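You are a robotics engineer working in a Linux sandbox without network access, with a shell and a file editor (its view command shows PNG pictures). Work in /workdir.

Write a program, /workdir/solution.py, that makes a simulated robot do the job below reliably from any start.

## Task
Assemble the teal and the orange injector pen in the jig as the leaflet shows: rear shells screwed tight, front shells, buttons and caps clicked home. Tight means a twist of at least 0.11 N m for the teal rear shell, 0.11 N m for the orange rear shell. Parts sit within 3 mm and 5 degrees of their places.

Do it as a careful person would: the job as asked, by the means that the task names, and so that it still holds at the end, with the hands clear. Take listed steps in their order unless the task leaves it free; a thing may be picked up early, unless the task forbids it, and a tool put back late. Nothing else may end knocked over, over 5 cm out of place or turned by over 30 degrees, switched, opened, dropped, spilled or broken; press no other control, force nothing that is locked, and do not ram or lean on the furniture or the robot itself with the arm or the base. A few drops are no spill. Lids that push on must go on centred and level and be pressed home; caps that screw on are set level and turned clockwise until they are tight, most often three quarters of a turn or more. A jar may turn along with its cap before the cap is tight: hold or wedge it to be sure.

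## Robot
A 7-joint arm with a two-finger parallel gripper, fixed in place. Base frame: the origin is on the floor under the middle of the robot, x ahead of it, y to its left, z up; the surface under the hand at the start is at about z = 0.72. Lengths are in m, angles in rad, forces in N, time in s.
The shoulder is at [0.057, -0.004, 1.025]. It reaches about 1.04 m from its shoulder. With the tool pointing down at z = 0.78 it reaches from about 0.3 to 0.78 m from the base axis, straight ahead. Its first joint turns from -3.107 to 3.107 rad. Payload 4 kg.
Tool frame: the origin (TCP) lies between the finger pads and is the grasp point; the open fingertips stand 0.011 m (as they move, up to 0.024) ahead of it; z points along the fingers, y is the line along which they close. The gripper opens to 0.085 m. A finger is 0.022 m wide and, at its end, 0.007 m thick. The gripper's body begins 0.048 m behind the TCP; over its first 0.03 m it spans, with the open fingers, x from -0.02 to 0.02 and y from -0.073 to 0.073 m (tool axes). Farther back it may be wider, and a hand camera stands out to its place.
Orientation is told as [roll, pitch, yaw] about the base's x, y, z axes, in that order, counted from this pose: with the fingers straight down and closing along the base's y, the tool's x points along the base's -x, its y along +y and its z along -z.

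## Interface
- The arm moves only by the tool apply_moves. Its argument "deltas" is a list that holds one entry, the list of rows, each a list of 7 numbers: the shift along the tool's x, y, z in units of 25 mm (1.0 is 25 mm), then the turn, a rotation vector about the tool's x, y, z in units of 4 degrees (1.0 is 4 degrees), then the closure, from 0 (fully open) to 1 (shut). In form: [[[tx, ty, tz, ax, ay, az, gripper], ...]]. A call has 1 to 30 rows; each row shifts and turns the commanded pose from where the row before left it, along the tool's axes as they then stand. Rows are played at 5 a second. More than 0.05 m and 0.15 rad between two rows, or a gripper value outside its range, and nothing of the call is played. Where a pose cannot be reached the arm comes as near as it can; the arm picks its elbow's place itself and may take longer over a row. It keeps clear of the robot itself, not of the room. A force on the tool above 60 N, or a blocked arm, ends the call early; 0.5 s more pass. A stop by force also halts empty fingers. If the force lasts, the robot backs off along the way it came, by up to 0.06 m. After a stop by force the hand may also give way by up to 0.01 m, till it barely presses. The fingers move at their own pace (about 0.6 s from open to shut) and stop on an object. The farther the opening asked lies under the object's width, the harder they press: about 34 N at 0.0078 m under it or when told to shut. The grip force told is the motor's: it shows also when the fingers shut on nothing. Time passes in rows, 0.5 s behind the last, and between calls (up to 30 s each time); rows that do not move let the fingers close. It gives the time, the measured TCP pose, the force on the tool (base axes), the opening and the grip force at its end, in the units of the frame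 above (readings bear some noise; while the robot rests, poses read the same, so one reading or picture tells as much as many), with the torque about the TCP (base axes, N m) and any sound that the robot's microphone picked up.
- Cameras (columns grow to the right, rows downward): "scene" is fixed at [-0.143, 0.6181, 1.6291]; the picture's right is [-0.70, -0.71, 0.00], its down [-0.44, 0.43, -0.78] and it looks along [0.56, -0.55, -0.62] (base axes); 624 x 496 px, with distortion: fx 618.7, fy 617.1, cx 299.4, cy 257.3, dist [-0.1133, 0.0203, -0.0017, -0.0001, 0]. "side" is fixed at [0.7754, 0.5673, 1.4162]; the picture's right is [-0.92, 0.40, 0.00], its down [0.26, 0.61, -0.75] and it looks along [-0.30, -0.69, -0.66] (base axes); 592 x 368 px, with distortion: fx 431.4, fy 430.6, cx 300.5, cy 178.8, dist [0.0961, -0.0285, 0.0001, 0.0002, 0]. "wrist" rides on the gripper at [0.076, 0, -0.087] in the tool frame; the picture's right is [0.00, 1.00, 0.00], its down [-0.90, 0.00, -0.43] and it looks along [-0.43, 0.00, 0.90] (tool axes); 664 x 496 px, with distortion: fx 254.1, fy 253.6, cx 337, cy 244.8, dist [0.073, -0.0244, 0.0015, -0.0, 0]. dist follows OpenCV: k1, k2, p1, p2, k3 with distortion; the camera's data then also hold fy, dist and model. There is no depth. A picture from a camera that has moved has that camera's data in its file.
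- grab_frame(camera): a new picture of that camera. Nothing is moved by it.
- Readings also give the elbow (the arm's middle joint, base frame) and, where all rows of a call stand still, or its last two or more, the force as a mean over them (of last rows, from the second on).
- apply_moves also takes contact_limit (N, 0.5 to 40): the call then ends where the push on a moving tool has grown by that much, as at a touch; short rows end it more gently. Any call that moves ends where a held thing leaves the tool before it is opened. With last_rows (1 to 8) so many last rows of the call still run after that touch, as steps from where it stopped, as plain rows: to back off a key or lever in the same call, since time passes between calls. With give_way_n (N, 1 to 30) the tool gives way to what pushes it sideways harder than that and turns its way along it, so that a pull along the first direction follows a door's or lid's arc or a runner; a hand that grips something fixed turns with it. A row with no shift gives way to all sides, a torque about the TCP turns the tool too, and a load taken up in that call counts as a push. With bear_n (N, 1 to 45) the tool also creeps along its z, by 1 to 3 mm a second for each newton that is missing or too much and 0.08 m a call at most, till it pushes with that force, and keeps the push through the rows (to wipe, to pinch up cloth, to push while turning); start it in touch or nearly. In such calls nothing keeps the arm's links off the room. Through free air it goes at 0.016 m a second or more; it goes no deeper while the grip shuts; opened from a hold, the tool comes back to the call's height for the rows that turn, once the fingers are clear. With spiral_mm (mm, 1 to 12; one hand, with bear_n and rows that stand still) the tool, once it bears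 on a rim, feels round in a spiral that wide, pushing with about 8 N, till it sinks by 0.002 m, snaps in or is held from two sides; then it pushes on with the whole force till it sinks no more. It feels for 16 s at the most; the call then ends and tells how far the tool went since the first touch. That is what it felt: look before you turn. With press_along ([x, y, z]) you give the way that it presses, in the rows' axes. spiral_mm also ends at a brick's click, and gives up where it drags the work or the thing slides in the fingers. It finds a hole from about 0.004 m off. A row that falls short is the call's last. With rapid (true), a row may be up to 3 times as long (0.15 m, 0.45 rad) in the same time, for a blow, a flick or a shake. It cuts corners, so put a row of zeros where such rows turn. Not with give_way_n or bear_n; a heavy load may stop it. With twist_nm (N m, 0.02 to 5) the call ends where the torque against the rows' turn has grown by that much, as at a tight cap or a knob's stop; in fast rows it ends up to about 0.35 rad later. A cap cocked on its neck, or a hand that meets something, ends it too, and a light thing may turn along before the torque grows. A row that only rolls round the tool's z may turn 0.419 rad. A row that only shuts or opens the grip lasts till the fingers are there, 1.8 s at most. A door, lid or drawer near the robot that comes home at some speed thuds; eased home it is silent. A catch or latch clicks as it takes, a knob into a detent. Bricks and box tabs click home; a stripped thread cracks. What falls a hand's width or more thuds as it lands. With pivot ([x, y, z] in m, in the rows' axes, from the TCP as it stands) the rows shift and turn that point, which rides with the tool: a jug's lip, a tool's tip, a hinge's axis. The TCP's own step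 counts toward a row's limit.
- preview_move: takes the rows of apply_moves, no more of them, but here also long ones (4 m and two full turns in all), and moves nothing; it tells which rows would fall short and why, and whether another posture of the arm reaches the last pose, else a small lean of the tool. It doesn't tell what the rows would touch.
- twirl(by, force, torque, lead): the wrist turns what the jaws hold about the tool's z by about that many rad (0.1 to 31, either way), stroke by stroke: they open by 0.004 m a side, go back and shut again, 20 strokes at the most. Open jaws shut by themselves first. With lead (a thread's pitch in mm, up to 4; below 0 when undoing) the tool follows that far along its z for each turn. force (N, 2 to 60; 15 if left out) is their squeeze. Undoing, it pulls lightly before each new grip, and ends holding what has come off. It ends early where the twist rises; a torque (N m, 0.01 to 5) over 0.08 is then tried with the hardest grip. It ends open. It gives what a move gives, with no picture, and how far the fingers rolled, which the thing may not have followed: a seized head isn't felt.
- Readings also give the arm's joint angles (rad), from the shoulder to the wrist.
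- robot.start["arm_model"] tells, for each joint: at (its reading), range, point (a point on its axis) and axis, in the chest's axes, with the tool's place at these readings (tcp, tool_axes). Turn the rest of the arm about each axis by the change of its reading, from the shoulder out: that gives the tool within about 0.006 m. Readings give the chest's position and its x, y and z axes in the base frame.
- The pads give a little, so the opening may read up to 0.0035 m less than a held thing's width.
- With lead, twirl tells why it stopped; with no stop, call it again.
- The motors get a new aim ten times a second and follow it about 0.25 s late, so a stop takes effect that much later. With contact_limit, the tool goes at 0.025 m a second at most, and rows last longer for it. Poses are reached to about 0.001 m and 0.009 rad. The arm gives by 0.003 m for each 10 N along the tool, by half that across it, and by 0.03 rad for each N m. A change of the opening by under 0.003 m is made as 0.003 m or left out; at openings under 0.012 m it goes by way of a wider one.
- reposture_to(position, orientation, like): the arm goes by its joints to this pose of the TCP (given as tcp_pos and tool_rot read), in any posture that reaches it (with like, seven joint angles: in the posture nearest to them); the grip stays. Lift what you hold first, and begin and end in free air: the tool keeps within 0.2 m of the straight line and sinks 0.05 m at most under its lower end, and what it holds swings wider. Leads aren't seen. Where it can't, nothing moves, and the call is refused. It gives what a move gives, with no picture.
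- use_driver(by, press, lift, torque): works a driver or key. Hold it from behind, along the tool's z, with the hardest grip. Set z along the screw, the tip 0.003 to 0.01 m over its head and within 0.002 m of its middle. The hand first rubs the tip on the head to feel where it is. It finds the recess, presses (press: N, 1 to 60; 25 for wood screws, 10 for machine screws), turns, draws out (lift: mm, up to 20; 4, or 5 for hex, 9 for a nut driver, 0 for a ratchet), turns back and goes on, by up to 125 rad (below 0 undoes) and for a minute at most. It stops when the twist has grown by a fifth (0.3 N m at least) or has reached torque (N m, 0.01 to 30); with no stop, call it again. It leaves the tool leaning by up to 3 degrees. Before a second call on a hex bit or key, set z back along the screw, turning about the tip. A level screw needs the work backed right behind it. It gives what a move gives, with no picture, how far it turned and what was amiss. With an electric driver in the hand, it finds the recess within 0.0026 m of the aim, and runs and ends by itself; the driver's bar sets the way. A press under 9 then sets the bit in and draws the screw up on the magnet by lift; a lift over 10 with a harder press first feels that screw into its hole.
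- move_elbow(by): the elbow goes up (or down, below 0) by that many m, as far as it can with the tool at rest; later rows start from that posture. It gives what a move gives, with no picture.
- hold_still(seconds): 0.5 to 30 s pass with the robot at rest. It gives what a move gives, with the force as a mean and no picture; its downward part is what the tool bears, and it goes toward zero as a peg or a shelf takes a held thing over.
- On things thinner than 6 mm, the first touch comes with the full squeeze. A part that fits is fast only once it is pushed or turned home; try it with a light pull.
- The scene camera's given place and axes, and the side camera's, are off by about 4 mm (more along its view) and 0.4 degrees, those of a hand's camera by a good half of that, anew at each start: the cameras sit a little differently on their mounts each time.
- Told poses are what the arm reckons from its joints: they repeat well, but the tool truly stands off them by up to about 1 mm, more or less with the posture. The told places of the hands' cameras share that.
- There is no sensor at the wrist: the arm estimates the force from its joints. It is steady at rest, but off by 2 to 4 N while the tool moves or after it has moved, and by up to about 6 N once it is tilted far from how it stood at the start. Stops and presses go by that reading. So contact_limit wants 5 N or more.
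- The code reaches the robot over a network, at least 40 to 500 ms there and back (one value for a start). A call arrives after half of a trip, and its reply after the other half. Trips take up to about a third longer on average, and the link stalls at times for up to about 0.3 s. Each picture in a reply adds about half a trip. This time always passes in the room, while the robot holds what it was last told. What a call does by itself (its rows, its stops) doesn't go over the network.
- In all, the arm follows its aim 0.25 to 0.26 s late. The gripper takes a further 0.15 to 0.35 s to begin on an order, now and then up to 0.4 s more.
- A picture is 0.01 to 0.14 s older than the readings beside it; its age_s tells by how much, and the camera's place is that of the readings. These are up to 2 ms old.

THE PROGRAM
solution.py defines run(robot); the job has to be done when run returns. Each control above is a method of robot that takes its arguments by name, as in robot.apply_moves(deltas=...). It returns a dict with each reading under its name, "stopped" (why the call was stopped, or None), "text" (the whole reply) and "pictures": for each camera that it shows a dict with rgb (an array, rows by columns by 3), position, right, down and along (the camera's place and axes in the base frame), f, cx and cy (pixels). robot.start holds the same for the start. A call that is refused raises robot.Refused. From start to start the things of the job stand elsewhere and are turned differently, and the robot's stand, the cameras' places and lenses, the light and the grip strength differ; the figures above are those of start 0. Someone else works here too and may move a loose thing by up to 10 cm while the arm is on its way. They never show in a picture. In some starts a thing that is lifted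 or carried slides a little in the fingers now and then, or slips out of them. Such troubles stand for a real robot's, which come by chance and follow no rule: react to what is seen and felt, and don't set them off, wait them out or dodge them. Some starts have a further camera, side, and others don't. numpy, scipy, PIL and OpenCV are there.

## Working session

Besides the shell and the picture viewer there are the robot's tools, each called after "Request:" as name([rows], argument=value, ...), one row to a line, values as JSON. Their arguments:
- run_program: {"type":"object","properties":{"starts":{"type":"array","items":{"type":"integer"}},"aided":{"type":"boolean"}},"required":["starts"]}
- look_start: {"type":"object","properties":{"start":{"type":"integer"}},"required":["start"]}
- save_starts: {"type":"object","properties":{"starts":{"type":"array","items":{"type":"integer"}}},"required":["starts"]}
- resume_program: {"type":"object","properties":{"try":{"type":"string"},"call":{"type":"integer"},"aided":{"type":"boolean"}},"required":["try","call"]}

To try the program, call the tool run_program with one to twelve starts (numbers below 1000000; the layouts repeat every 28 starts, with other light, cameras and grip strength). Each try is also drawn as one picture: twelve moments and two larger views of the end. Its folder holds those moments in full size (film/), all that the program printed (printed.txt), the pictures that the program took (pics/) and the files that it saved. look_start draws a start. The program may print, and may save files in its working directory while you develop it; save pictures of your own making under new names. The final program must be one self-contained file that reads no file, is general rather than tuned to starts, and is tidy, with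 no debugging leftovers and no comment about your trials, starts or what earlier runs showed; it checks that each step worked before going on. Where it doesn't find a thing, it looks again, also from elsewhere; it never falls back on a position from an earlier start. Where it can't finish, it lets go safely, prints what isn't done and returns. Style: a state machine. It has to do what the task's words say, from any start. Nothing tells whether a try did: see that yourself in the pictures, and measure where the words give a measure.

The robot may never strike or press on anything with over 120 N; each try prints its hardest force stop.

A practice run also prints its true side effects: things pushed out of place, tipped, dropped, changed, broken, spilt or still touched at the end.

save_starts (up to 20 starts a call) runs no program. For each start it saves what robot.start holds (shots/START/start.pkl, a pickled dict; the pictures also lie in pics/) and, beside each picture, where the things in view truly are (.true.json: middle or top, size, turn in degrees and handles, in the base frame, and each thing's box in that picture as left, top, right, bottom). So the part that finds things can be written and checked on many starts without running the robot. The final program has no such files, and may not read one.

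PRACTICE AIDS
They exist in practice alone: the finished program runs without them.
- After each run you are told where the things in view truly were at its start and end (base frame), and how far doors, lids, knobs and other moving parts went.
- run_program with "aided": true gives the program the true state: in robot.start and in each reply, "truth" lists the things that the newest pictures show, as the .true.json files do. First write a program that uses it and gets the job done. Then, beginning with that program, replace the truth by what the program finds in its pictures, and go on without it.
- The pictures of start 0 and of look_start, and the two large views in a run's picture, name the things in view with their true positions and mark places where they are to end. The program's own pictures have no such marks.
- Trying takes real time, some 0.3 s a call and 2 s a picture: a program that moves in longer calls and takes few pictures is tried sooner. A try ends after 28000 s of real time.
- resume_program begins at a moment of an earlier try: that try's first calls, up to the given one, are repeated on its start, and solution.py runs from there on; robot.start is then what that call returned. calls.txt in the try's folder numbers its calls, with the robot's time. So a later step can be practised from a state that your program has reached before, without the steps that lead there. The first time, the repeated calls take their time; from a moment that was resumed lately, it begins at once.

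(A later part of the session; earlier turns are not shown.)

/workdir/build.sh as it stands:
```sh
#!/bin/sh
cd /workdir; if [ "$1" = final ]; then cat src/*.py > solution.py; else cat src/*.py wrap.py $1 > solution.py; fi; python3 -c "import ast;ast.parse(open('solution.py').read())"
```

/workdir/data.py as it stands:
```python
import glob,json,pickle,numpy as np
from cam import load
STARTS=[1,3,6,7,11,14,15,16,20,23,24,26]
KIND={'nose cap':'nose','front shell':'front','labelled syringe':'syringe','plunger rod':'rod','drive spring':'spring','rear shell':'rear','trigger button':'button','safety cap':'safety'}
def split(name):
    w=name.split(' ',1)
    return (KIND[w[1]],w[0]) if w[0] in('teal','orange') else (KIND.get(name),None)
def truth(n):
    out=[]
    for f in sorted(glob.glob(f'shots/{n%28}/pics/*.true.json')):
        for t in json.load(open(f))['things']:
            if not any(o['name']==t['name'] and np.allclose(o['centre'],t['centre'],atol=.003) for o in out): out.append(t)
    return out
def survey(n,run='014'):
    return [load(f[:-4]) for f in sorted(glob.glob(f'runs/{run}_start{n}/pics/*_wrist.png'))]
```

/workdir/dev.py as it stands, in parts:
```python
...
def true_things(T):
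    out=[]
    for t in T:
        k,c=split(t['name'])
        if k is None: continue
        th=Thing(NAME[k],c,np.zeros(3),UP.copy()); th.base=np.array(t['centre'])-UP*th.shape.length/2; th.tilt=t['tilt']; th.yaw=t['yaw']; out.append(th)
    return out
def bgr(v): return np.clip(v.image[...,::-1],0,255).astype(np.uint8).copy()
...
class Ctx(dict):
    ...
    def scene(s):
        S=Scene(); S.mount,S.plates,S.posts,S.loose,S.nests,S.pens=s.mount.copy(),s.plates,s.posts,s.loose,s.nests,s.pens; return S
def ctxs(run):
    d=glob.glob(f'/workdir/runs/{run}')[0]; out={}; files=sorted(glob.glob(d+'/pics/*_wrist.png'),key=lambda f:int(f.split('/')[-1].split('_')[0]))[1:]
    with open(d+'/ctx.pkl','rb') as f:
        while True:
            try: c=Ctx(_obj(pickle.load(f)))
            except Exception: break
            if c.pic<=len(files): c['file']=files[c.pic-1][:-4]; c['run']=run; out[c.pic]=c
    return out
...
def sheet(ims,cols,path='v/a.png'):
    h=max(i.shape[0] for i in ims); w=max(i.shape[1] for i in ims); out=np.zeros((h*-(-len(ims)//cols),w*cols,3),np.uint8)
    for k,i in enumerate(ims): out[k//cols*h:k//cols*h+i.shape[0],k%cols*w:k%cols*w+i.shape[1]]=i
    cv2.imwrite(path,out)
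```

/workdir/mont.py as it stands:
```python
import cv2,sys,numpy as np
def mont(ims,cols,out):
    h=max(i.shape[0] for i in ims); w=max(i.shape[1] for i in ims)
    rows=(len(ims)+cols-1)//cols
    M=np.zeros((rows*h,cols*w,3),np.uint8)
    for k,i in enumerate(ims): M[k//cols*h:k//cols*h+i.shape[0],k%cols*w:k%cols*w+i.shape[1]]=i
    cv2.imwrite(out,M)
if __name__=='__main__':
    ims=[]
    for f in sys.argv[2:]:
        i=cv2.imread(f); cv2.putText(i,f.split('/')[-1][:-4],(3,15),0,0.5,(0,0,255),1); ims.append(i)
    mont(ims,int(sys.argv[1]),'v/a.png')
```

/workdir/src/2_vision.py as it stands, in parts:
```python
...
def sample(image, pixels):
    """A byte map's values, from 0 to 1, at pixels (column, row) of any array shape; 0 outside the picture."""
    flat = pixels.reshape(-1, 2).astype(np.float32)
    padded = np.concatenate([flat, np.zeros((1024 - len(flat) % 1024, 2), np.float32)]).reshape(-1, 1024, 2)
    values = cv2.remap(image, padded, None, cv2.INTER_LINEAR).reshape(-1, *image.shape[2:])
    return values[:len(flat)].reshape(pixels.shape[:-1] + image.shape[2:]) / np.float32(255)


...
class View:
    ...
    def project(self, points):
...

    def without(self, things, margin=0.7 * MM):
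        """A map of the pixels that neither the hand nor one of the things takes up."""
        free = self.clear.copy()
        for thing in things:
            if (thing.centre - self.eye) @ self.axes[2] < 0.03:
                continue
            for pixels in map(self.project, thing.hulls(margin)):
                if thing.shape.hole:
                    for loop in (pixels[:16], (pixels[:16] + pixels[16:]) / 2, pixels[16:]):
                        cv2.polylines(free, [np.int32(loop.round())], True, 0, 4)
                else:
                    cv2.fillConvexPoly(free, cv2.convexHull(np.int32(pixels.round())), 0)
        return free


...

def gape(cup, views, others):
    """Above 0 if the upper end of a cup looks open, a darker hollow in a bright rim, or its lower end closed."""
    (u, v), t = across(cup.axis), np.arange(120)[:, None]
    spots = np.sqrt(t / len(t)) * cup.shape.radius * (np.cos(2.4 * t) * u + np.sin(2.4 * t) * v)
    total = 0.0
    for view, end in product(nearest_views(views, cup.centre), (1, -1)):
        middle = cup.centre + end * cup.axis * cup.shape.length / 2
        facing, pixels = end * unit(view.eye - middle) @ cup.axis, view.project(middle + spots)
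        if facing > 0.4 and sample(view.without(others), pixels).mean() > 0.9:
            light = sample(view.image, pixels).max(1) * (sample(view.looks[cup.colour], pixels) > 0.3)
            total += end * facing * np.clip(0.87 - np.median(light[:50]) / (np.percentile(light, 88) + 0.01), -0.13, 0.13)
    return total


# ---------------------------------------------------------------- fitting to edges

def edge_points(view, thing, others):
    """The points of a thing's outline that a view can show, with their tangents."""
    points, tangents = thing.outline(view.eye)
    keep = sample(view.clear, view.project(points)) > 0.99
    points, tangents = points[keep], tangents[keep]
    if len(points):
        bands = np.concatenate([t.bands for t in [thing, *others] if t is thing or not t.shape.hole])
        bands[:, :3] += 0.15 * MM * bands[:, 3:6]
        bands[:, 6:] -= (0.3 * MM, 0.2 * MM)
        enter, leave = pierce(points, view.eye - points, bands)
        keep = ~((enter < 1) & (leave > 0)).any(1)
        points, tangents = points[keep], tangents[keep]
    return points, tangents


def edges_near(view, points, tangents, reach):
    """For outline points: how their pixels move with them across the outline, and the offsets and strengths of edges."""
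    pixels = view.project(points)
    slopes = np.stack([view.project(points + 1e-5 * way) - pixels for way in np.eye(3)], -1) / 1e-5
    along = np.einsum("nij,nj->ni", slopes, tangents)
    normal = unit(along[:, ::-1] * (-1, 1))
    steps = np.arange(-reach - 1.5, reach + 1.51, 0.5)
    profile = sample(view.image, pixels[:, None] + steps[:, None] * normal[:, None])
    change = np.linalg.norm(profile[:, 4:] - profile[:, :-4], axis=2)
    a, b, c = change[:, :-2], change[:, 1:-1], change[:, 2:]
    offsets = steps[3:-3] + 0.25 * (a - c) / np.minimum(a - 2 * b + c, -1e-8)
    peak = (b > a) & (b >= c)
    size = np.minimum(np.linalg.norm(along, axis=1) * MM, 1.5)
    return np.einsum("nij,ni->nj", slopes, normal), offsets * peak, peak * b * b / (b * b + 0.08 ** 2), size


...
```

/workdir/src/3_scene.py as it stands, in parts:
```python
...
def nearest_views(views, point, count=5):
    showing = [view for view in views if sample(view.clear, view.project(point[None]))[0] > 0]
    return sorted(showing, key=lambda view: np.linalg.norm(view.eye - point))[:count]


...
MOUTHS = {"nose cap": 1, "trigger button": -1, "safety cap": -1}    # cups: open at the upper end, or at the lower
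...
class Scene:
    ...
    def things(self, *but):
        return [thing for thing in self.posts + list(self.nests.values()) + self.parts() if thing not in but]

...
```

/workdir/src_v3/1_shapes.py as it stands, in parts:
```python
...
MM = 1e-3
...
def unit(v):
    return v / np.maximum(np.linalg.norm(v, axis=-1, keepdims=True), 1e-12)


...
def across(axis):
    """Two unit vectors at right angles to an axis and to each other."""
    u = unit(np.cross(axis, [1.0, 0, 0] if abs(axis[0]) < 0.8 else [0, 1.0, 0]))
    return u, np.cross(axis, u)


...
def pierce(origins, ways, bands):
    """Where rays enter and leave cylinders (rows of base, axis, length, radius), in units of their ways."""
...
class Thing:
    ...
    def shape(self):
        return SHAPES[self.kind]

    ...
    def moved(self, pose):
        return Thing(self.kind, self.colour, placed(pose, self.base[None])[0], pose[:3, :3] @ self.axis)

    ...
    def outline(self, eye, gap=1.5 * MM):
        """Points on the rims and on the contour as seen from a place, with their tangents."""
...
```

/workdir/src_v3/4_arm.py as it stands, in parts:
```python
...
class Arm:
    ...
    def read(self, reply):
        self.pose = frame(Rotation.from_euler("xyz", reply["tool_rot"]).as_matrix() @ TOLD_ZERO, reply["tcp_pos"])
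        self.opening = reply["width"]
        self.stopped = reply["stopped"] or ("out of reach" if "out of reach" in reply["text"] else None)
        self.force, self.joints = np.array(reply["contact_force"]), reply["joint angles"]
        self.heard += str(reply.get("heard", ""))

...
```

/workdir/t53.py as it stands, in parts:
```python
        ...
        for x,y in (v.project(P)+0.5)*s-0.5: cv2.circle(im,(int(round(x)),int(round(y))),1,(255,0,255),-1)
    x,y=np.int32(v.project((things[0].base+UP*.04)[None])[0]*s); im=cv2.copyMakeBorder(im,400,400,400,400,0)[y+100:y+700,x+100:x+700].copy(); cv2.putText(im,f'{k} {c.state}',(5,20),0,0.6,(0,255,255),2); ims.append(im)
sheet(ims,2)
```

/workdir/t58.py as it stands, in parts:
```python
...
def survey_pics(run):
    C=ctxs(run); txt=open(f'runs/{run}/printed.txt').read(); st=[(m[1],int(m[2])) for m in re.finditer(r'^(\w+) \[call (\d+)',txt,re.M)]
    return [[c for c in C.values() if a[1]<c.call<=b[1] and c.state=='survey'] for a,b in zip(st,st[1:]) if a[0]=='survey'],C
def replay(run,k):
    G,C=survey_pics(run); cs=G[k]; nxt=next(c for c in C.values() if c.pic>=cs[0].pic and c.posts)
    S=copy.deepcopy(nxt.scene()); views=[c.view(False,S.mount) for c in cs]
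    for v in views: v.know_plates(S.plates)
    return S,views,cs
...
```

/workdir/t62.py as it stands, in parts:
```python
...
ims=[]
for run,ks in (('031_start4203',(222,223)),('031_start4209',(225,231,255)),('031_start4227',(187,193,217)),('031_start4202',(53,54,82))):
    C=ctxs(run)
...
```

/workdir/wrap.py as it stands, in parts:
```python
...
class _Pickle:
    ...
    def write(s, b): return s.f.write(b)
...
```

```bash
cd /workdir && cat t64.py t58.py exp7.py dev.py t57.py
```

```text
# every survey of aided runs replayed from the state before it; compared with the truth seen in it
from t58 import *
from multiprocessing import Pool
def one(arg):
    run,k=arg; cv2.setNumThreads(1); G,C=survey_pics(run); cs=G[k]; t0=time.process_time()
    if k==0:
        S=Scene(); views=[c.view(False,np.zeros(6)) for c in cs]
        if not S.lay_out(views[:19]): return f'{run} NO LAYOUT'
        for v in views: v.remount(S.mount); v.know_plates(S.plates)
        T=true_things(truth(int(run.split('start')[1])%28))
    else:
        S,views,cs=replay(run,k); T=[]
        for c in cs:
            for t in true_things(c.truth):
                if not any(u.name==t.name and np.linalg.norm(u.centre-t.centre)<.01 for u in T): T.append(t)
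        S.pens=copy.deepcopy(C[min(cs[-1].pic+1,max(C))].pens)
        S.loose=[p for p in S.loose if sum(q.name==p.name for q in S.parts())<=(2 if not p.colour else 1)]
    S.take_stock(views[:23]); m1=S.missing()
    if len(views)>23: S.take_stock(views)
    out=[]; low=(9,'')
    for p in S.loose:
        t=min((t for t in T if t.name==p.name),key=lambda t:np.linalg.norm(t.centre-p.centre),default=None)
        if t is None: out.append(f'{p} no truth'); continue
        e=np.linalg.norm(t.centre-p.centre)*1e3; tilt=np.degrees(np.arccos(p.axis[2].clip(-1,1))); dt=abs(tilt-t.tilt)
        if p.colour is None: dt=min(dt,abs(180-tilt-t.tilt))
        r=S.recognise(p.moved(np.eye(4)),views,None,p); low=min(low,(round(float(r),2),str(p)))
        if e>2.5 or dt>4 or t.tilt>5: out.append(f"{'BAD ' if e>3 or dt>8 else ''}{p} err {e:.1f} tilt {tilt:.0f}/{t.tilt} r {r:.2f}")
    g=[MOUTHS[p.kind]*gape(p,views,S.things(p)) for p in S.loose if p.kind in MOUTHS]
    return f"{run} {k} {time.process_time()-t0:.0f}s gape {min(g,default=9):.2f} low {low} "+(f'MISSING {m1} {S.missing()} ' if m1 or S.missing() else '')+'; '.join(out)
if __name__=='__main__':
    jobs=[]
    for d in sorted(sum((glob.glob('runs/'+a) for a in sys.argv[2:]),[])):
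        txt=open(d+'/printed.txt').read(); parts=re.split(r'^survey \[',txt,flags=re.M)
        if sys.argv[1]=='first': jobs.append((d[5:],0))
        else: jobs+=[(d[5:],k) for k in range(1,len(parts)-1) if 'INJECT' in parts[k]]
    with Pool(2) as P:
        for r in P.imap(one,jobs): print(r,flush=True)
# replay of the k-th survey of a run:  replay(run,k) -> scene (as before the update), views, ctx
from dev import *
import copy,re
def survey_pics(run):
    C=ctxs(run); txt=open(f'runs/{run}/printed.txt').read(); st=[(m[1],int(m[2])) for m in re.finditer(r'^(\w+) \[call (\d+)',txt,re.M)]
    return [[c for c in C.values() if a[1]<c.call<=b[1] and c.state=='survey'] for a,b in zip(st,st[1:]) if a[0]=='survey'],C
def replay(run,k):
    G,C=survey_pics(run); cs=G[k]; nxt=next(c for c in C.values() if c.pic>=cs[0].pic and c.posts)
    S=copy.deepcopy(nxt.scene()); views=[c.view(False,S.mount) for c in cs]
    for v in views: v.know_plates(S.plates)
    return S,views,cs
def probe(S,views,kind,colour,at):
    known=S.things(); frees=[v.without(known) for v in views]
    for reach in (.22,1.): xy=S.occupied(views,reach); print('  occupied',reach,len(xy),'nearest',round(np.linalg.norm(xy-at[:2],axis=1).min()*1e3,1))
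    for post in AXES:
        for t in candidates(kind,colour,xy,floor_at(xy,S.plates),AXES[post],views,frees,3):
            r=S.rate(t,views,frees,known); print('  ',post,(t.centre*1e3).round(),t.axis.round(2),round(r,2),t.dbg)
if __name__=='__main__':
    for run,k,kind,col,at in [('031_start4216',0,'spring',None,(.413,-.336)),('031_start4216',1,'syringe','orange',(.714,-.413)),('031_start4221',1,'front shell','teal',(.84,.064)),('031_start4213',1,'syringe','orange',(.67,-.363))]:
        S,views,cs=replay(run,k); print(run,kind,len(views),cs[0].pic); S.loose=[p for p in S.loose if p.name!=(kind,col) or np.linalg.norm(p.centre[:2]-at)>.12]
        probe(S,views[:23],kind,col,np.array(at))
        if len(views)>23: probe(S,views,kind,col,np.array(at))

# ==== fault injection: drops in mid-carry, and a shifted belief in place of a moved part
_LIMIT = 2800
_F = {}
_run0 = run
_carry0, _choose0 = Job.carry, Job.choose
def _carry(self):
    rng = _F['rng']
    if self.mounting and self.todo[0] in _F['drops']:
        _F['drops'].remove(self.todo[0]); arm = self.arm
        poses = [arm.aim]
        for leg in Relief(self.scene).route(arm.aim, self.move.place.pose, self.body()):
            leg = np.concatenate([poses[-1][None], np.reshape(leg, (-1, 4, 4))])
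            poses += paced(leg) if np.ptp(leg, axis=0).max() > 1e-4 else []
        n = int(rng.integers(0, max(1, len(poses) - 3))); keep = arm.aim_opening
        arm.play(poses[1:n + 1] or [arm.aim]); arm.aim_opening = self.move.width + 12 * MM
        arm.play(poses[n + 1:n + 3] + [poses[min(n + 2, len(poses) - 1)]]); arm.grip(keep)
        print(f'INJECT drop {self.move.part} at {_r(arm.pose[:3, 3], d=0)} row {n}/{len(poses)}')
        raise Setback('injected drop')
    return _carry0(self)
_carry.__name__ = 'carry'; Job.carry = _carry
def _choose(self):
    rng = _F['rng']
    if self.todo and self.todo[0] == _F['mover'] and not self.unsure:
        _F['mover'] = None; S = self.scene
        table = [p for p in S.loose if p.base[2] < PLATE - 5 * MM and p.upright]
        mine = [p for p in table if p.name == self.seat().name] or table
        if mine:
            p = mine[rng.integers(len(mine))]; R = Relief(S, p)
            for _ in range(200):
                d = level(np.array(rng.uniform(0, 7))) * rng.uniform(0.02, 0.1); i, j = np.int32((p.base + d)[:2] / MM - AREA[0] / MM)
                if R.vacant[i, j] > 0.025:
                    print(f'INJECT belief {p} {_r(p.base, d=0)} by {_r(d, d=0)}'); p.base = p.base + d; break
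    return _choose0(self)
_choose.__name__ = 'choose'; Job.choose = _choose
def run(robot):
    rng = _F['rng'] = np.random.default_rng(int(np.asarray(robot.start['pictures']['wrist']['rgb']).sum()) + SALT)
    _F['drops'] = [(PARTS[k], COLOURS[rng.integers(2)]) for k in rng.choice(8, 3, replace=False)]
    _F['mover'] = (PARTS[rng.integers(2, 5)], COLOURS[rng.integers(2)])
    print('PLAN', _F['drops'], _F['mover'])
    _run0(robot)
SALT = 0
import glob,time,sys
for f in sorted(glob.glob('/workdir/src/*.py')): exec(compile(open(f).read(),f,'exec'))
from data import *
from mont import mont
def tool_of(p):
    y=np.array(p['right']); z=unit(-0.429*np.array(p['down'])+0.9033*np.array(p['along'])); R=np.c_[np.cross(y,z),y,z]
    return np.array(p['position'])-R@[0.076,0,-0.087],R
def view_of(p,opening=0.085,mount=np.zeros(6)): return View(p,frame(*tool_of(p)[::-1]),opening,mount)
NAME={'nose':'nose cap','front':'front shell','syringe':'syringe','rod':'plunger rod','spring':'spring','rear':'rear shell','button':'trigger button','safety':'safety cap'}
def true_things(T):
    out=[]
    for t in T:
        k,c=split(t['name'])
        if k is None: continue
        th=Thing(NAME[k],c,np.zeros(3),UP.copy()); th.base=np.array(t['centre'])-UP*th.shape.length/2; th.tilt=t['tilt']; th.yaw=t['yaw']; out.append(th)
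    return out
def bgr(v): return np.clip(v.image[...,::-1],0,255).astype(np.uint8).copy()
def draw(v,things,s=1,im=None):
    im=cv2.resize(bgr(v),None,fx=s,fy=s,interpolation=cv2.INTER_CUBIC) if im is None else im
    for t in things:
        P,_=edge_points(v,t,[])
        for x,y in (v.project(P)+0.5)*s-0.5: cv2.circle(im,(int(round(x)),int(round(y))),0,(255,0,255),-1)
    return im
import pickle
def _obj(o):
    if isinstance(o,tuple) and len(o)==2 and o[0] in('Thing','Plate','Move','Spot'):
        x=object.__new__(globals()[o[0]]); x.__dict__.update({k:_obj(v) for k,v in o[1].items()}); return x
    if isinstance(o,list): return [_obj(v) for v in o]
    if isinstance(o,dict): return {k:_obj(v) for k,v in o.items()}
    return o
class Ctx(dict):
    __getattr__=dict.__getitem__
    def picture(s): return load(s.file)
    def view(s,know=True,mount=None):
        v=View(s.picture(),s.pose,s.opening,s.mount if mount is None else mount)
        if know: v.know_plates(s.plates)
        return v
    def scene(s):
        S=Scene(); S.mount,S.plates,S.posts,S.loose,S.nests,S.pens=s.mount.copy(),s.plates,s.posts,s.loose,s.nests,s.pens; return S
def ctxs(run):
    d=glob.glob(f'/workdir/runs/{run}')[0]; out={}; files=sorted(glob.glob(d+'/pics/*_wrist.png'),key=lambda f:int(f.split('/')[-1].split('_')[0]))[1:]
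    with open(d+'/ctx.pkl','rb') as f:
        while True:
            try: c=Ctx(_obj(pickle.load(f)))
            except Exception: break
            if c.pic<=len(files): c['file']=files[c.pic-1][:-4]; c['run']=run; out[c.pic]=c
    return out
def crop(c,things,s=3,size=(200,260),at=None):
    v=c.view(False); im=draw(v,things,s); x,y=np.int32(v.project((things[0].centre if at is None else at)[None])[0]*s); w,h=size[0]*s//2,size[1]*s//2
    im=cv2.copyMakeBorder(im,h,h,w,w,0); im=im[max(y,0):max(y,0)+2*h,max(x,0):max(x,0)+2*w].copy(); cv2.putText(im,f'{c.pic} {c.state}',(5,20),0,0.6,(0,255,255),2); return im
def sheet(ims,cols,path='v/a.png'):
    h=max(i.shape[0] for i in ims); w=max(i.shape[1] for i in ims); out=np.zeros((h*-(-len(ims)//cols),w*cols,3),np.uint8)
    for k,i in enumerate(ims): out[k//cols*h:k//cols*h+i.shape[0],k%cols*w:k%cols*w+i.shape[1]]=i
    cv2.imwrite(path,out)
# crops of a place in the survey pictures nearest to it:  run x y z [first pic] 
from dev import *
C=ctxs(sys.argv[1]); at=np.array([float(a) for a in sys.argv[2:5]]); lo=int(sys.argv[5]); hi=int(sys.argv[6])
V=[(c,c.view(bool(c.plates))) for k,c in C.items() if lo<=k<=hi]
V=[(c,v) for c,v in V if sample(v.clear,v.project(at[None]))[0]>0]; V.sort(key=lambda cv:np.linalg.norm(cv[1].eye-at)); ims=[]
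for c,v in V[:4]:
    x,y=np.int32(v.project(at[None])[0]); s=3
    for im in (bgr(v),cv2.merge([v.looks['teal']|v.looks['orange'],v.looks.get('pale',v.looks['grey']),v.looks['dark']//2])):
        im=cv2.resize(cv2.copyMakeBorder(im,55,55,55,55,0)[y:y+110,x:x+110],None,fx=s,fy=s,interpolation=cv2.INTER_CUBIC); cv2.putText(im,f'{c.pic} {np.linalg.norm(v.eye-at):.2f}',(5,20),0,0.6,(0,255,255),2); ims.append(im)
sheet(ims,4,sys.argv[7] if len(sys.argv)>7 else 'v/a.png')
```

```bash
cd /workdir && cat > t65.py <<'EOF'
# gape details for cups in the later surveys of run 031
from t58 import *
def details(cup, views, others):
    (u, v), t = across(cup.axis), np.arange(120)[:, None]
    spots = np.sqrt(t / len(t)) * cup.shape.radius * (np.cos(2.4 * t) * u + np.sin(2.4 * t) * v)
    out=[]
    for view, end in product(nearest_views(views, cup.centre), (1, -1)):
        middle = cup.centre + end * cup.axis * cup.shape.length / 2
        facing, pixels = end * unit(view.eye - middle) @ cup.axis, view.project(middle + spots)
        if facing > 0.3:
            light = sample(view.image, pixels).max(1) * (sample(view.looks[cup.colour], pixels) > 0.3)
            out.append(f"e{end} f{facing:.2f} free{sample(view.without(others), pixels).mean():.2f}/{sample(view.clear, pixels).mean():.2f} r{np.median(light[:50]) / (np.percentile(light, 88) + 0.01):.2f}")
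    return out
for run,k in [('031_start4209',4),('031_start4203',1)]:
    S,views,cs=replay(run,k); G,C=survey_pics(run); S=C[cs[-1].pic+1].scene() if cs[-1].pic+1 in C else S
    print(run,k,len(views))
    for p in S.loose:
        if p.kind in MOUTHS: print(p,(p.centre*1e3).round(),p.axis.round(2),round(gape(p,views,S.things(p)),3),details(p,views,S.things(p)))
EOF
OMP_NUM_THREADS=1 python3 t65.py
```

```text
031_start4209 4 25
orange safety cap [576. -79. 743.] [0. 0. 1.] 0.0 ['e1 f0.82 free0.79/1.00 r0.43', 'e1 f0.82 free0.74/1.00 r0.44', 'e1 f0.96 free0.74/1.00 r0.47', 'e1 f0.95 free0.69/1.00 r0.47', 'e1 f0.80 free0.58/1.00 r0.50']
031_start4203 1 23
orange trigger button [ 642. -217.  740.] [0. 0. 1.] 0.0 ['e1 f0.88 free0.57/1.00 r0.98', 'e1 f0.98 free0.44/1.00 r0.98', 'e1 f0.95 free0.44/1.00 r0.99', 'e1 f0.88 free0.58/1.00 r0.99', 'e1 f0.82 free0.67/1.00 r0.98']
teal trigger button [664. 329. 740.] [0. 0. 1.] 0.0 ['e1 f0.74 free0.74/1.00 r0.98', 'e1 f1.00 free0.44/1.00 r0.97', 'e1 f0.90 free0.66/1.00 r0.98', 'e1 f0.57 free0.70/0.76 r0.97', 'e1 f0.76 free0.85/1.00 r0.98']
orange safety cap [ 714. -103.  743.] [0. 0. 1.] 0.0 ['e1 f0.94 free0.72/0.99 r0.98', 'e1 f1.00 free0.71/1.00 r0.99', 'e1 f0.93 free0.71/1.00 r0.99', 'e1 f0.78 free0.86/1.00 r0.98', 'e1 f0.81 free0.80/1.00 r0.98']
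teal safety cap [708. 201. 743.] [0. 0. 1.] -0.064 ['e1 f0.98 free0.73/1.00 r0.96', 'e1 f0.82 free0.82/1.00 r0.99', 'e1 f0.59 free1.00/1.00 r0.98', 'e1 f0.94 free0.72/1.00 r0.98', 'e1 f0.95 free0.70/1.00 r0.98']
```

```bash
cd /workdir && python3 - <<'EOF'
import re
p='src/2_vision.py'; s=open(p).read()
old=s[s.index('def gape('):s.index('# ---------------------------------------------------------------- fitting to edges')]
new='''def gape(cup, views, others):
    """Above 0 if the upper end of a cup looks open, a darker hollow in a bright rim, or its lower end closed."""
    (u, v), t = across(cup.axis), np.arange(120)[:, None]
    spots = np.sqrt(t / len(t)) * cup.shape.radius * (np.cos(2.4 * t) * u + np.sin(2.4 * t) * v)
    total = 0.0
    for view, end in product(nearest_views(views, cup.centre), (1, -1)):
        middle = cup.centre + end * cup.axis * cup.shape.length / 2
        facing, pixels = end * unit(view.eye - middle) @ cup.axis, view.project(middle + spots)
        if facing > 0.4 and view.shows(middle + spots, [cup, *others]).mean() > 0.9:
            light = sample(view.image, pixels).max(1) * (sample(view.looks[cup.colour], pixels) > 0.3)
            total += end * facing * np.clip(0.87 - np.median(light[:50]) / (np.percentile(light, 88) + 0.01), -0.13, 0.13)
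    return total


'''
s=s.replace(old,new)
old=s[s.index('def edge_points('):s.index('def edges_near(')]
new='''def edge_points(view, thing, others):
    """The points of a thing's outline that a view can show, with their tangents."""
    points, tangents = thing.outline(view.eye)
    shown = view.shows(points, [thing, *others])
    return points[shown], tangents[shown]


'''
s=s.replace(old,new)
s=s.replace('''    def without(self, things, margin=0.7 * MM):''','''    def shows(self, points, things):
        """Which points on the first of the things neither the hand nor one of the things hides."""
        shown = sample(self.clear, self.project(points)) > 0.99
        bands = np.concatenate([thing.bands for thing in things if thing is things[0] or not thing.shape.hole])
        bands[:, :3] += 0.15 * MM * bands[:, 3:6]
        bands[:, 6:] -= (0.3 * MM, 0.2 * MM)
        enter, leave = pierce(points[shown], self.eye - points[shown], bands)
        shown[shown] = ~((enter < 1) & (leave > 0)).any(1)
        return shown

    def without(self, things, margin=0.7 * MM):''')
open(p,'w').write(s)
EOF
cat > t66.py <<'EOF'
# gape of all cups (as believed after the survey) over all surveys of the runs, and in `check` pictures
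from t58 import *
from multiprocessing import Pool
def one(run):
    cv2.setNumThreads(1); G,C=survey_pics(run); out=[]
    for k,cs in enumerate(G):
        if not cs or cs[-1].pic+1 not in C: continue
        S=C[cs[-1].pic+1].scene()
        cups=[p for p in S.loose if p.kind in MOUTHS]
        if not cups or not S.plates: continue
        views=[c.view(False,S.mount) for c in cs]
        T=[t for c in cs for t in true_things(c.truth)]
        for p in cups:
            t=min((t for t in T if t.name==p.name),key=lambda t:np.linalg.norm(t.centre-p.centre),default=None)
            tilt=np.degrees(np.arccos(p.axis[2].clip(-1,1)))
            g=MOUTHS[p.kind]*gape(p,views,S.things(p))
            out.append((g,run,k,str(p),round(tilt),t.tilt if t else None))
    return out
if __name__=='__main__':
    runs=[d[5:] for d in sorted(sum((glob.glob('runs/'+a) for a in sys.argv[1:]),[]))]
    with Pool(2) as P: R=sum(P.map(one,runs),[])
    for kind in MOUTHS:
        r=sorted((x for x in R if kind in x[3]),key=lambda x:x[0]); print(kind,len(r),np.percentile([x[0] for x in r],[5,25,50,95]).round(2))
        for x in r:
            if x[0]<0.2 or x[4]>5 or (x[5] or 0)>5: print('   ',round(x[0],2),*x[1:])
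EOF
time OMP_NUM_THREADS=1 python3 t66.py '02[67]_*' '031_*'
```

```text
nose cap 79 [0.32 0.43 0.47 0.57]
    -0.14 031_start4202 1 teal nose cap 91 90
trigger button 232 [0.31 0.41 0.46 0.52]
    -0.58 031_start4227 7 orange trigger button 0 None
    -0.58 031_start4227 5 orange trigger button 0 180
    -0.56 031_start4227 8 orange trigger button 0 None
    -0.56 031_start4227 4 orange trigger button 0 180
    -0.55 031_start4227 6 orange trigger button 0 180
    -0.48 031_start4227 3 orange trigger button 0 180
safety cap 250 [0.21 0.38 0.42 0.52]
    -0.6 031_start4209 9 orange safety cap 0 180
    -0.6 031_start4209 7 orange safety cap 0 None
    -0.59 031_start4209 5 orange safety cap 0 180
    -0.59 031_start4209 6 orange safety cap 0 None
    -0.59 031_start4209 8 orange safety cap 0 180
    -0.57 031_start4209 4 orange safety cap 0 160
    -0.48 031_start4203 4 orange safety cap 0 150
    -0.48 031_start4203 7 orange safety cap 0 180
    -0.48 031_start4203 5 orange safety cap 0 None
    -0.47 031_start4203 6 orange safety cap 0 180
    -0.46 031_start4203 8 orange safety cap 0 None
    0.11 031_start4201 1 orange safety cap 0 0
real	4m12.522s
user	8m1.289s
sys	0m3.615s
```

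```bash
cd /workdir && grep -nE "INJECT|Setback|nose cap at|^survey|PLAN" runs/031_start4202/printed.txt | cut -c1-220 | head -40; grep -n "recognise teal nose" runs/031_start4202/printed.txt | cut -c1-200
```

```text
1:PLAN [('plunger rod', 'teal'), ('spring', 'teal'), ('nose cap', 'teal')] ('syringe', 'orange')
5:survey [call 2 t 13.4 cpu 1] 
24:   teal nose cap at [505.0, 180.0, 748.0] ax [0.0, 0.0, 1.0] -> [675.0, 90.0, 732.0] ax [0.0, 0.0, 1.0] tilt 0 base [0.0, 0.0, 45.0] room [12.0, 12.0] drop 0.0 cost 1.4 pick [-0.0, 0.0, -0.0] place [-0.0, 0.0, -0.0]
35:INJECT drop teal nose cap at [559.0, 159.0, 898.0] row 4/11
36:Setback in state carry: injected drop
42:survey [call 67 t 160.9 cpu 55] 
61:   teal nose cap at [537.0, 195.0, 747.0] ax [-0.21, 0.98, -0.02] -> [398.0, 213.0, 720.0] ax [0.0, 0.0, 1.0] tilt 60 base [-24.0, 0.0, 31.0] room [7.0, 12.0] drop 0.0 cost 12.6 pick [-0.09, -0.54, 1.4] place [0.24, 1
82:Setback in state check: the teal nose cap is not seen where it was let go
88:survey [call 143 t 321.3 cpu 87] 
107:   teal nose cap at [389.0, 238.0, 736.0] ax [0.0, 0.0, 1.0] -> [675.0, 90.0, 732.0] ax [0.0, 0.0, 1.0] tilt 0 base [0.0, 0.0, 45.0] room [12.0, 12.0] drop 0.0 cost 3.0 pick [-0.0, 0.0, -0.52] place [-0.0, 0.0, -0.0]
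130:   orange nose cap at [556.0, -129.0, 748.0] ax [0.0, 0.0, 1.0] -> [675.0, 0.0, 732.0] ax [0.0, 0.0, 1.0] tilt 0 base [0.0, 0.0, 45.0] room [12.0, 12.0] drop 0.0 cost 1.4 pick [-0.0, 0.0, -0.0] place [-0.0, 0.0, -0.0
244:INJECT belief orange syringe [528.0, 20.0, 720.0] by [33.0, 6.0, 0.0]
250:Setback in state approach: the orange syringe is not where it was
256:survey [call 315 t 629.4 cpu 128] 
305:INJECT drop plunger rod at [771.0, -82.0, 919.0] row 4/12
306:Setback in state carry: injected drop
312:survey [call 395 t 776.6 cpu 153] 
427:INJECT drop spring at [580.0, 83.0, 928.0] row 5/13
428:Setback in state carry: injected drop
434:survey [call 537 t 1026.7 cpu 185] 
27:   pic 26 recognise teal nose cap 0.71 (0.83, 0.61, 0.8) base [505.1, 179.5, 732.0] true-est [0.9, 0.5, 0.0] tilt 0 yaw -89.0 
28:   pic 27 recognise teal nose cap 0.70 (0.85, 0.57, 1.6) base [505.2, 179.4, 732.0] true-est [0.8, 0.6, 0.0] tilt 0 yaw -89.0 
64:   pic 53 recognise teal nose cap 0.69 (0.72, 0.66, 1.0) base [539.6, 180.3, 747.0] true-est [0.6, -1.0, 0.1] tilt 90 yaw -168.0 
65:   pic 54 recognise teal nose cap 0.63 (0.76, 0.52, 1.9) base [540.0, 180.1, 746.5] true-est [0.2, -0.8, 0.5] tilt 90 yaw -168.0 
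80:   pic 57 recognise teal nose cap 0.00 (-0.07, 0.07, 1.0) base [400.0, 214.5, 720.0] true-est [-10.0, 23.5, 0.0] tilt 0 yaw -97.0 
81:   pic 58 recognise teal nose cap 0.00 (-0.04, 0.07, 2.0) base [395.1, 214.0, 720.0] true-est [-5.1, 24.0, 0.0] tilt 0 yaw -97.0 
110:   pic 82 recognise teal nose cap 0.49 (0.67, 0.36, 1.0) base [389.1, 238.2, 720.0] true-est [0.9, -0.2, 0.0] tilt 0 yaw -97.0 
111:   pic 83 recognise teal nose cap 0.54 (0.75, 0.39, 2.0) base [389.2, 238.1, 720.0] true-est [0.8, -0.1, 0.0] tilt 0 yaw -97.0 
128:   pic 86 recognise teal nose cap 0.62 (0.75, 0.52, 0.5) base [674.6, 88.9, 731.3] true-est [0.4, 1.1, 0.7] tilt 0 yaw -91.0 absent front  0.10 dz -0.7
```

```bash
cd /workdir && (OMP_NUM_THREADS=1 timeout 570 python3 t64.py later '031_start4209' '031_start4203' '031_start4202' '031_start4227' 2>&1 | cut -c1-260)
```

```text
031_start4202 1 42s gape 0.14 low (0.56, 'plunger rod') teal nose cap err 0.4 tilt 89/90 r 0.76
031_start4202 3 18s gape 0.42 low (0.57, 'plunger rod') 
031_start4202 4 19s gape 0.37 low (0.53, 'plunger rod') plunger rod err 0.7 tilt 90/90 r 0.69
031_start4202 5 12s gape 0.41 low (0.57, 'spring') 
031_start4203 1 15s gape 0.36 low (0.53, 'spring') 
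031_start4203 2 13s gape 0.21 low (0.6, 'spring') 
031_start4203 3 11s gape 0.48 low (0.59, 'spring') 
031_start4203 4 30s gape 0.44 low (0.44, 'orange safety cap') orange safety cap err 0.8 tilt 151/150 r 0.44
031_start4209 1 25s gape 0.35 low (0.53, 'plunger rod') teal syringe err 1.2 tilt 87/87 r 0.65
031_start4209 2 16s gape 0.41 low (0.53, 'plunger rod') 
031_start4209 3 13s gape 0.42 low (0.56, 'plunger rod') 
031_start4209 4 16s gape 0.49 low (0.38, 'orange safety cap') orange safety cap err 0.7 tilt 160/160 r 0.38
031_start4227 1 14s gape 0.31 low (0.51, 'spring') 
031_start4227 2 10s gape 0.38 low (0.61, 'teal rear shell') 
031_start4227 3 14s gape 0.48 low (0.68, 'orange safety cap') orange trigger button err 0.5 tilt 180/180 r 0.77
```

```bash
cd /workdir && sed -n 60,82p runs/031_start4202/printed.txt | cut -c1-260; OMP_NUM_THREADS=1 python3 - <<'EOF'
from dev import *
C=ctxs('031_start4202')
ims=[]
for k in (51,52,53,54,55,56,57,58):
    c=C[k]; v=c.view(False); 
    at=np.array([.537,.195,.747]) if k<55 else (c.held.moved(c.pose).centre if c.held else np.array([.394,.225,.736]))
    x,y=np.int32(v.project(at[None])[0]); im=cv2.resize(cv2.copyMakeBorder(bgr(v),70,70,70,70,0)[y:y+140,x:x+140],None,fx=2.5,fy=2.5,interpolation=cv2.INTER_CUBIC); cv2.putText(im,f'{k} {c.state}',(5,20),0,0.6,(0,255,255),2); ims.append(im)
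sheet(ims,4)
EOF
```

```text
choose [call 118 t 261.5 cpu 83] ('nose cap', 'teal')
   teal nose cap at [537.0, 195.0, 747.0] ax [-0.21, 0.98, -0.02] -> [398.0, 213.0, 720.0] ax [0.0, 0.0, 1.0] tilt 60 base [-24.0, 0.0, 31.0] room [7.0, 12.0] drop 0.0 cost 12.6 pick [-0.09, -0.54, 1.4] place [0.24, 1.02, 1.34]
approach [call 118 t 261.5 cpu 84] 
      call 119 t 270.3 rows 1 {} p [511.7, 303.8, 840.9] F [1.7, 1.2, -2.5] Mz -0.17 w 36.4 ff 0.0  
   pic 53 recognise teal nose cap 0.69 (0.72, 0.66, 1.0) base [539.6, 180.3, 747.0] true-est [0.6, -1.0, 0.1] tilt 90 yaw -168.0 
   pic 54 recognise teal nose cap 0.63 (0.76, 0.52, 1.9) base [540.0, 180.1, 746.5] true-est [0.2, -0.8, 0.5] tilt 90 yaw -168.0 
grasp [call 123 t 277.4 cpu 85] 
      call 124 t 280.3 rows 2 {'contact_limit': 10} p [533.1, 216.0, 761.4] F [1.3, -0.6, 0.3] Mz -0.11 w 36.4 ff 0.0  
      call 125 t 282.2 rows 1 {} p [532.8, 215.8, 762.3] F [1.6, -1.1, 0.0] Mz -0.27 w 28.7 ff 31.1  
lift [call 125 t 282.2 cpu 85] 
   load 0.9
carry [call 126 t 283.5 cpu 85] 
line_up [call 127 t 288.5 cpu 85] 
   pic 55 held 0.32/2.4 0.23/1.8 -0.06/15.2 0.21/2.3 now [2.3, 0.0, -0.8] true-est [-2.4, 10.2, -4.7] tilt 32 yaw -97.0
   pic 56 held 0.34/2.5 0.24/1.9 -0.05/14.1 0.21/2.7 now [2.3, 0.0, -0.8] true-est [-2.4, 9.7, -4.6] tilt 33 yaw -98.0
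insert [call 131 t 292.8 cpu 86] 
      call 132 t 294.8 rows 2 {'contact_limit': 8} p [401.3, 196.9, 762.2] F [-1.5, 0.2, 2.3] Mz -0.42 w 28.3 ff 29.3  stopped in row 2: the force on the tool changed by as much as was asked; the commanded pose now lies on the ro
release [call 132 t 294.8 cpu 86] 
      call 133 t 296.1 rows 1 {} p [401.0, 196.9, 762.1] F [-2.0, 0.0, 1.2] Mz -0.4 w 41.3 ff 0.0  
check [call 134 t 297.4 cpu 86] 
   pic 57 recognise teal nose cap 0.00 (-0.07, 0.07, 1.0) base [400.0, 214.5, 720.0] true-est [-10.0, 23.5, 0.0] tilt 0 yaw -97.0 
   pic 58 recognise teal nose cap 0.00 (-0.04, 0.07, 2.0) base [395.1, 214.0, 720.0] true-est [-5.1, 24.0, 0.0] tilt 0 yaw -97.0 
Setback in state check: the teal nose cap is not seen where it was let go
```

View /workdir/v/a.png

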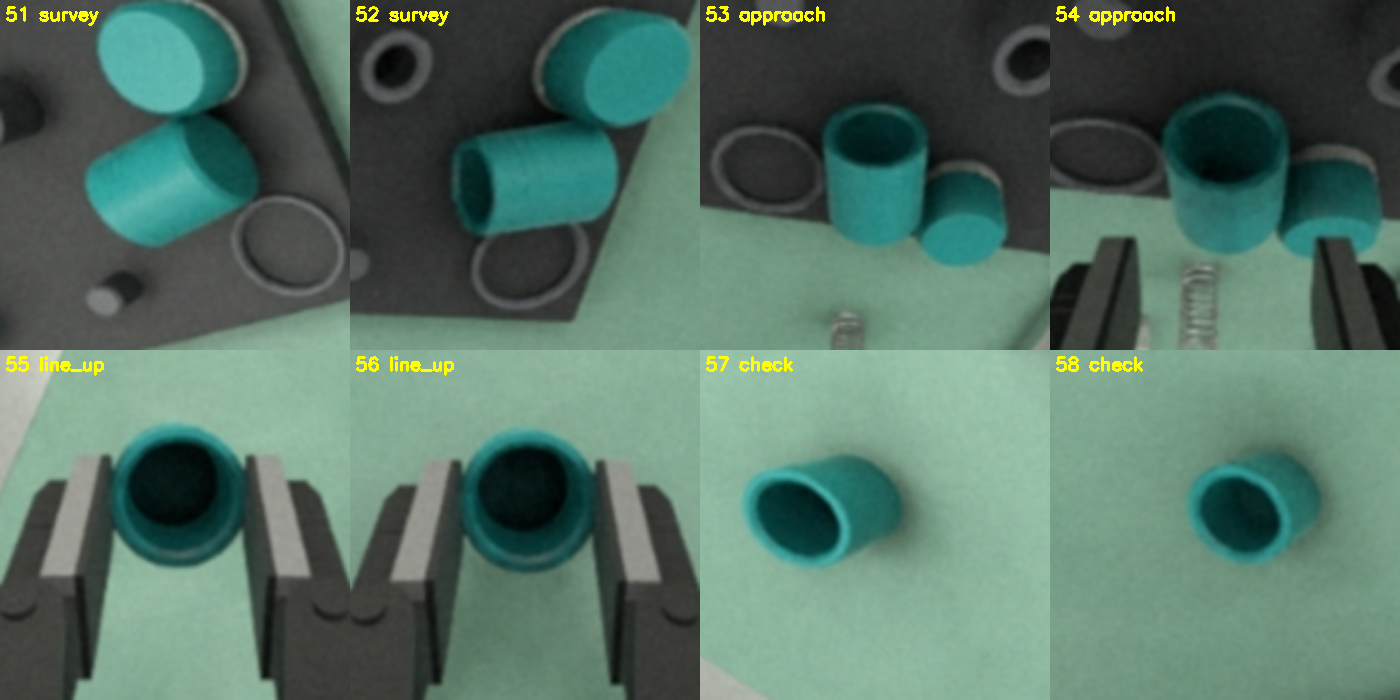

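```bash
cd /workdir; (OMP_NUM_THREADS=1 nohup python3 t64.py first '02[267]_*' '031_*' > o1.txt 2>&1 &) ; sleep 570; cut -c1-230 o1.txt
```

```text
022_start1 0 43s gape 0.42 low (0.47, 'plunger rod') 
022_start15 0 43s gape 0.38 low (0.48, 'plunger rod') plunger rod err 0.6 tilt 90/90 r 0.66
022_start16 0 38s gape 0.37 low (0.52, 'spring') spring err 1.2 tilt 90/90 r 0.52
022_start17 0 40s gape 0.41 low (0.49, 'spring') 
022_start20 0 34s gape 0.30 low (0.55, 'spring') 
022_start23 0 39s gape 0.39 low (0.48, 'spring') 
022_start24 0 33s gape 0.38 low (0.51, 'plunger rod') 
022_start26 0 32s gape 0.43 low (0.43, 'spring') spring err 1.7 tilt 90/90 r 0.43
022_start3 0 36s gape 0.32 low (0.58, 'plunger rod') 
022_start6 0 39s gape 0.32 low (0.49, 'spring') plunger rod err 1.3 tilt 90/90 r 0.73
026_start1021 0 34s gape 0.38 low (0.62, 'spring') 
026_start104 0 37s gape 0.41 low (0.54, 'spring') 
026_start1122 0 38s gape 0.40 low (0.51, 'plunger rod') 
026_start1225 0 40s gape 0.37 low (0.53, 'plunger rod') 
026_start205 0 42s gape 0.31 low (0.5, 'plunger rod') 
026_start308 0 41s gape 0.39 low (0.58, 'plunger rod') 
026_start409 0 42s gape 0.39 low (0.55, 'spring') 
026_start510 0 44s gape 0.30 low (0.53, 'spring') plunger rod err 1.1 tilt 90/90 r 0.73
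026_start612 0 38s gape 0.42 low (0.53, 'plunger rod') 
026_start713 0 40s gape 0.36 low (0.58, 'spring') 
026_start818 0 48s gape 0.28 low (0.56, 'spring') plunger rod err 0.2 tilt 90/90 r 0.67
026_start919 0 40s gape 0.37 low (0.48, 'spring') 
027_start2804 0 34s gape 0.36 low (0.5, 'plunger rod') 
027_start2833 0 39s gape 0.21 low (0.55, 'plunger rod') 
027_start2863 0 39s gape 0.39 low (0.56, 'plunger rod') 
027_start2892 0 36s gape 0.38 low (0.54, 'plunger rod') 
027_start2922 0 35s gape 0.46 low (0.53, 'spring') 
027_start2951 0 30s gape 0.30 low (0.56, 'plunger rod') 
```

```bash
cd /workdir && sleep 330; tail -n +29 o1.txt | cut -c1-230; pgrep -f t64.py | wc -l
```

```text
027_start2980 0 32s gape 0.38 low (0.58, 'spring') 
027_start3010 0 40s gape 0.34 low (0.52, 'plunger rod') 
027_start3042 0 41s gape 0.37 low (0.51, 'plunger rod') 
027_start3071 0 41s gape 0.33 low (0.59, 'spring') 
027_start3102 0 41s gape 0.35 low (0.51, 'spring') 
027_start3133 0 47s gape 0.38 low (0.52, 'plunger rod') 
031_start1225 0 39s gape 0.31 low (0.53, 'plunger rod') 
031_start3010 0 34s gape 0.40 low (0.51, 'plunger rod') 
031_start4200 0 37s gape 0.33 low (0.55, 'spring') 
031_start4201 0 37s gape 0.41 low (0.57, 'spring') 
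031_start4202 0 44s gape 0.36 low (0.5, 'plunger rod') 
031_start4203 0 35s gape 0.40 low (0.53, 'spring') 
031_start4206 0 40s gape 0.31 low (0.59, 'spring') plunger rod err 1.0 tilt 90/90 r 0.73
031_start4209 0 33s gape 0.30 low (0.5, 'plunger rod') 
031_start4213 0 47s gape 0.34 low (0.48, 'spring') 
031_start4216 0 51s gape 0.29 low (0.42, 'plunger rod') spring err 0.6 tilt 90/90 r 0.49
031_start4221 0 33s gape 0.31 low (0.51, 'plunger rod') 
031_start4227 0 37s gape 0.25 low (0.53, 'plunger rod') 
0
```

```bash
cd /workdir && ./build.sh && grep -c "INJECT" solution.py; python3 -c "print([5600+28*i*3+l for i,l in enumerate([0,1,2,3,6,9,13,15,16,21,24,26])])"; cp -r src src_v4
```

```text
0
[5600, 5685, 5770, 5855, 5942, 6029, 6117, 6203, 6288, 6377, 6464, 6550]
```

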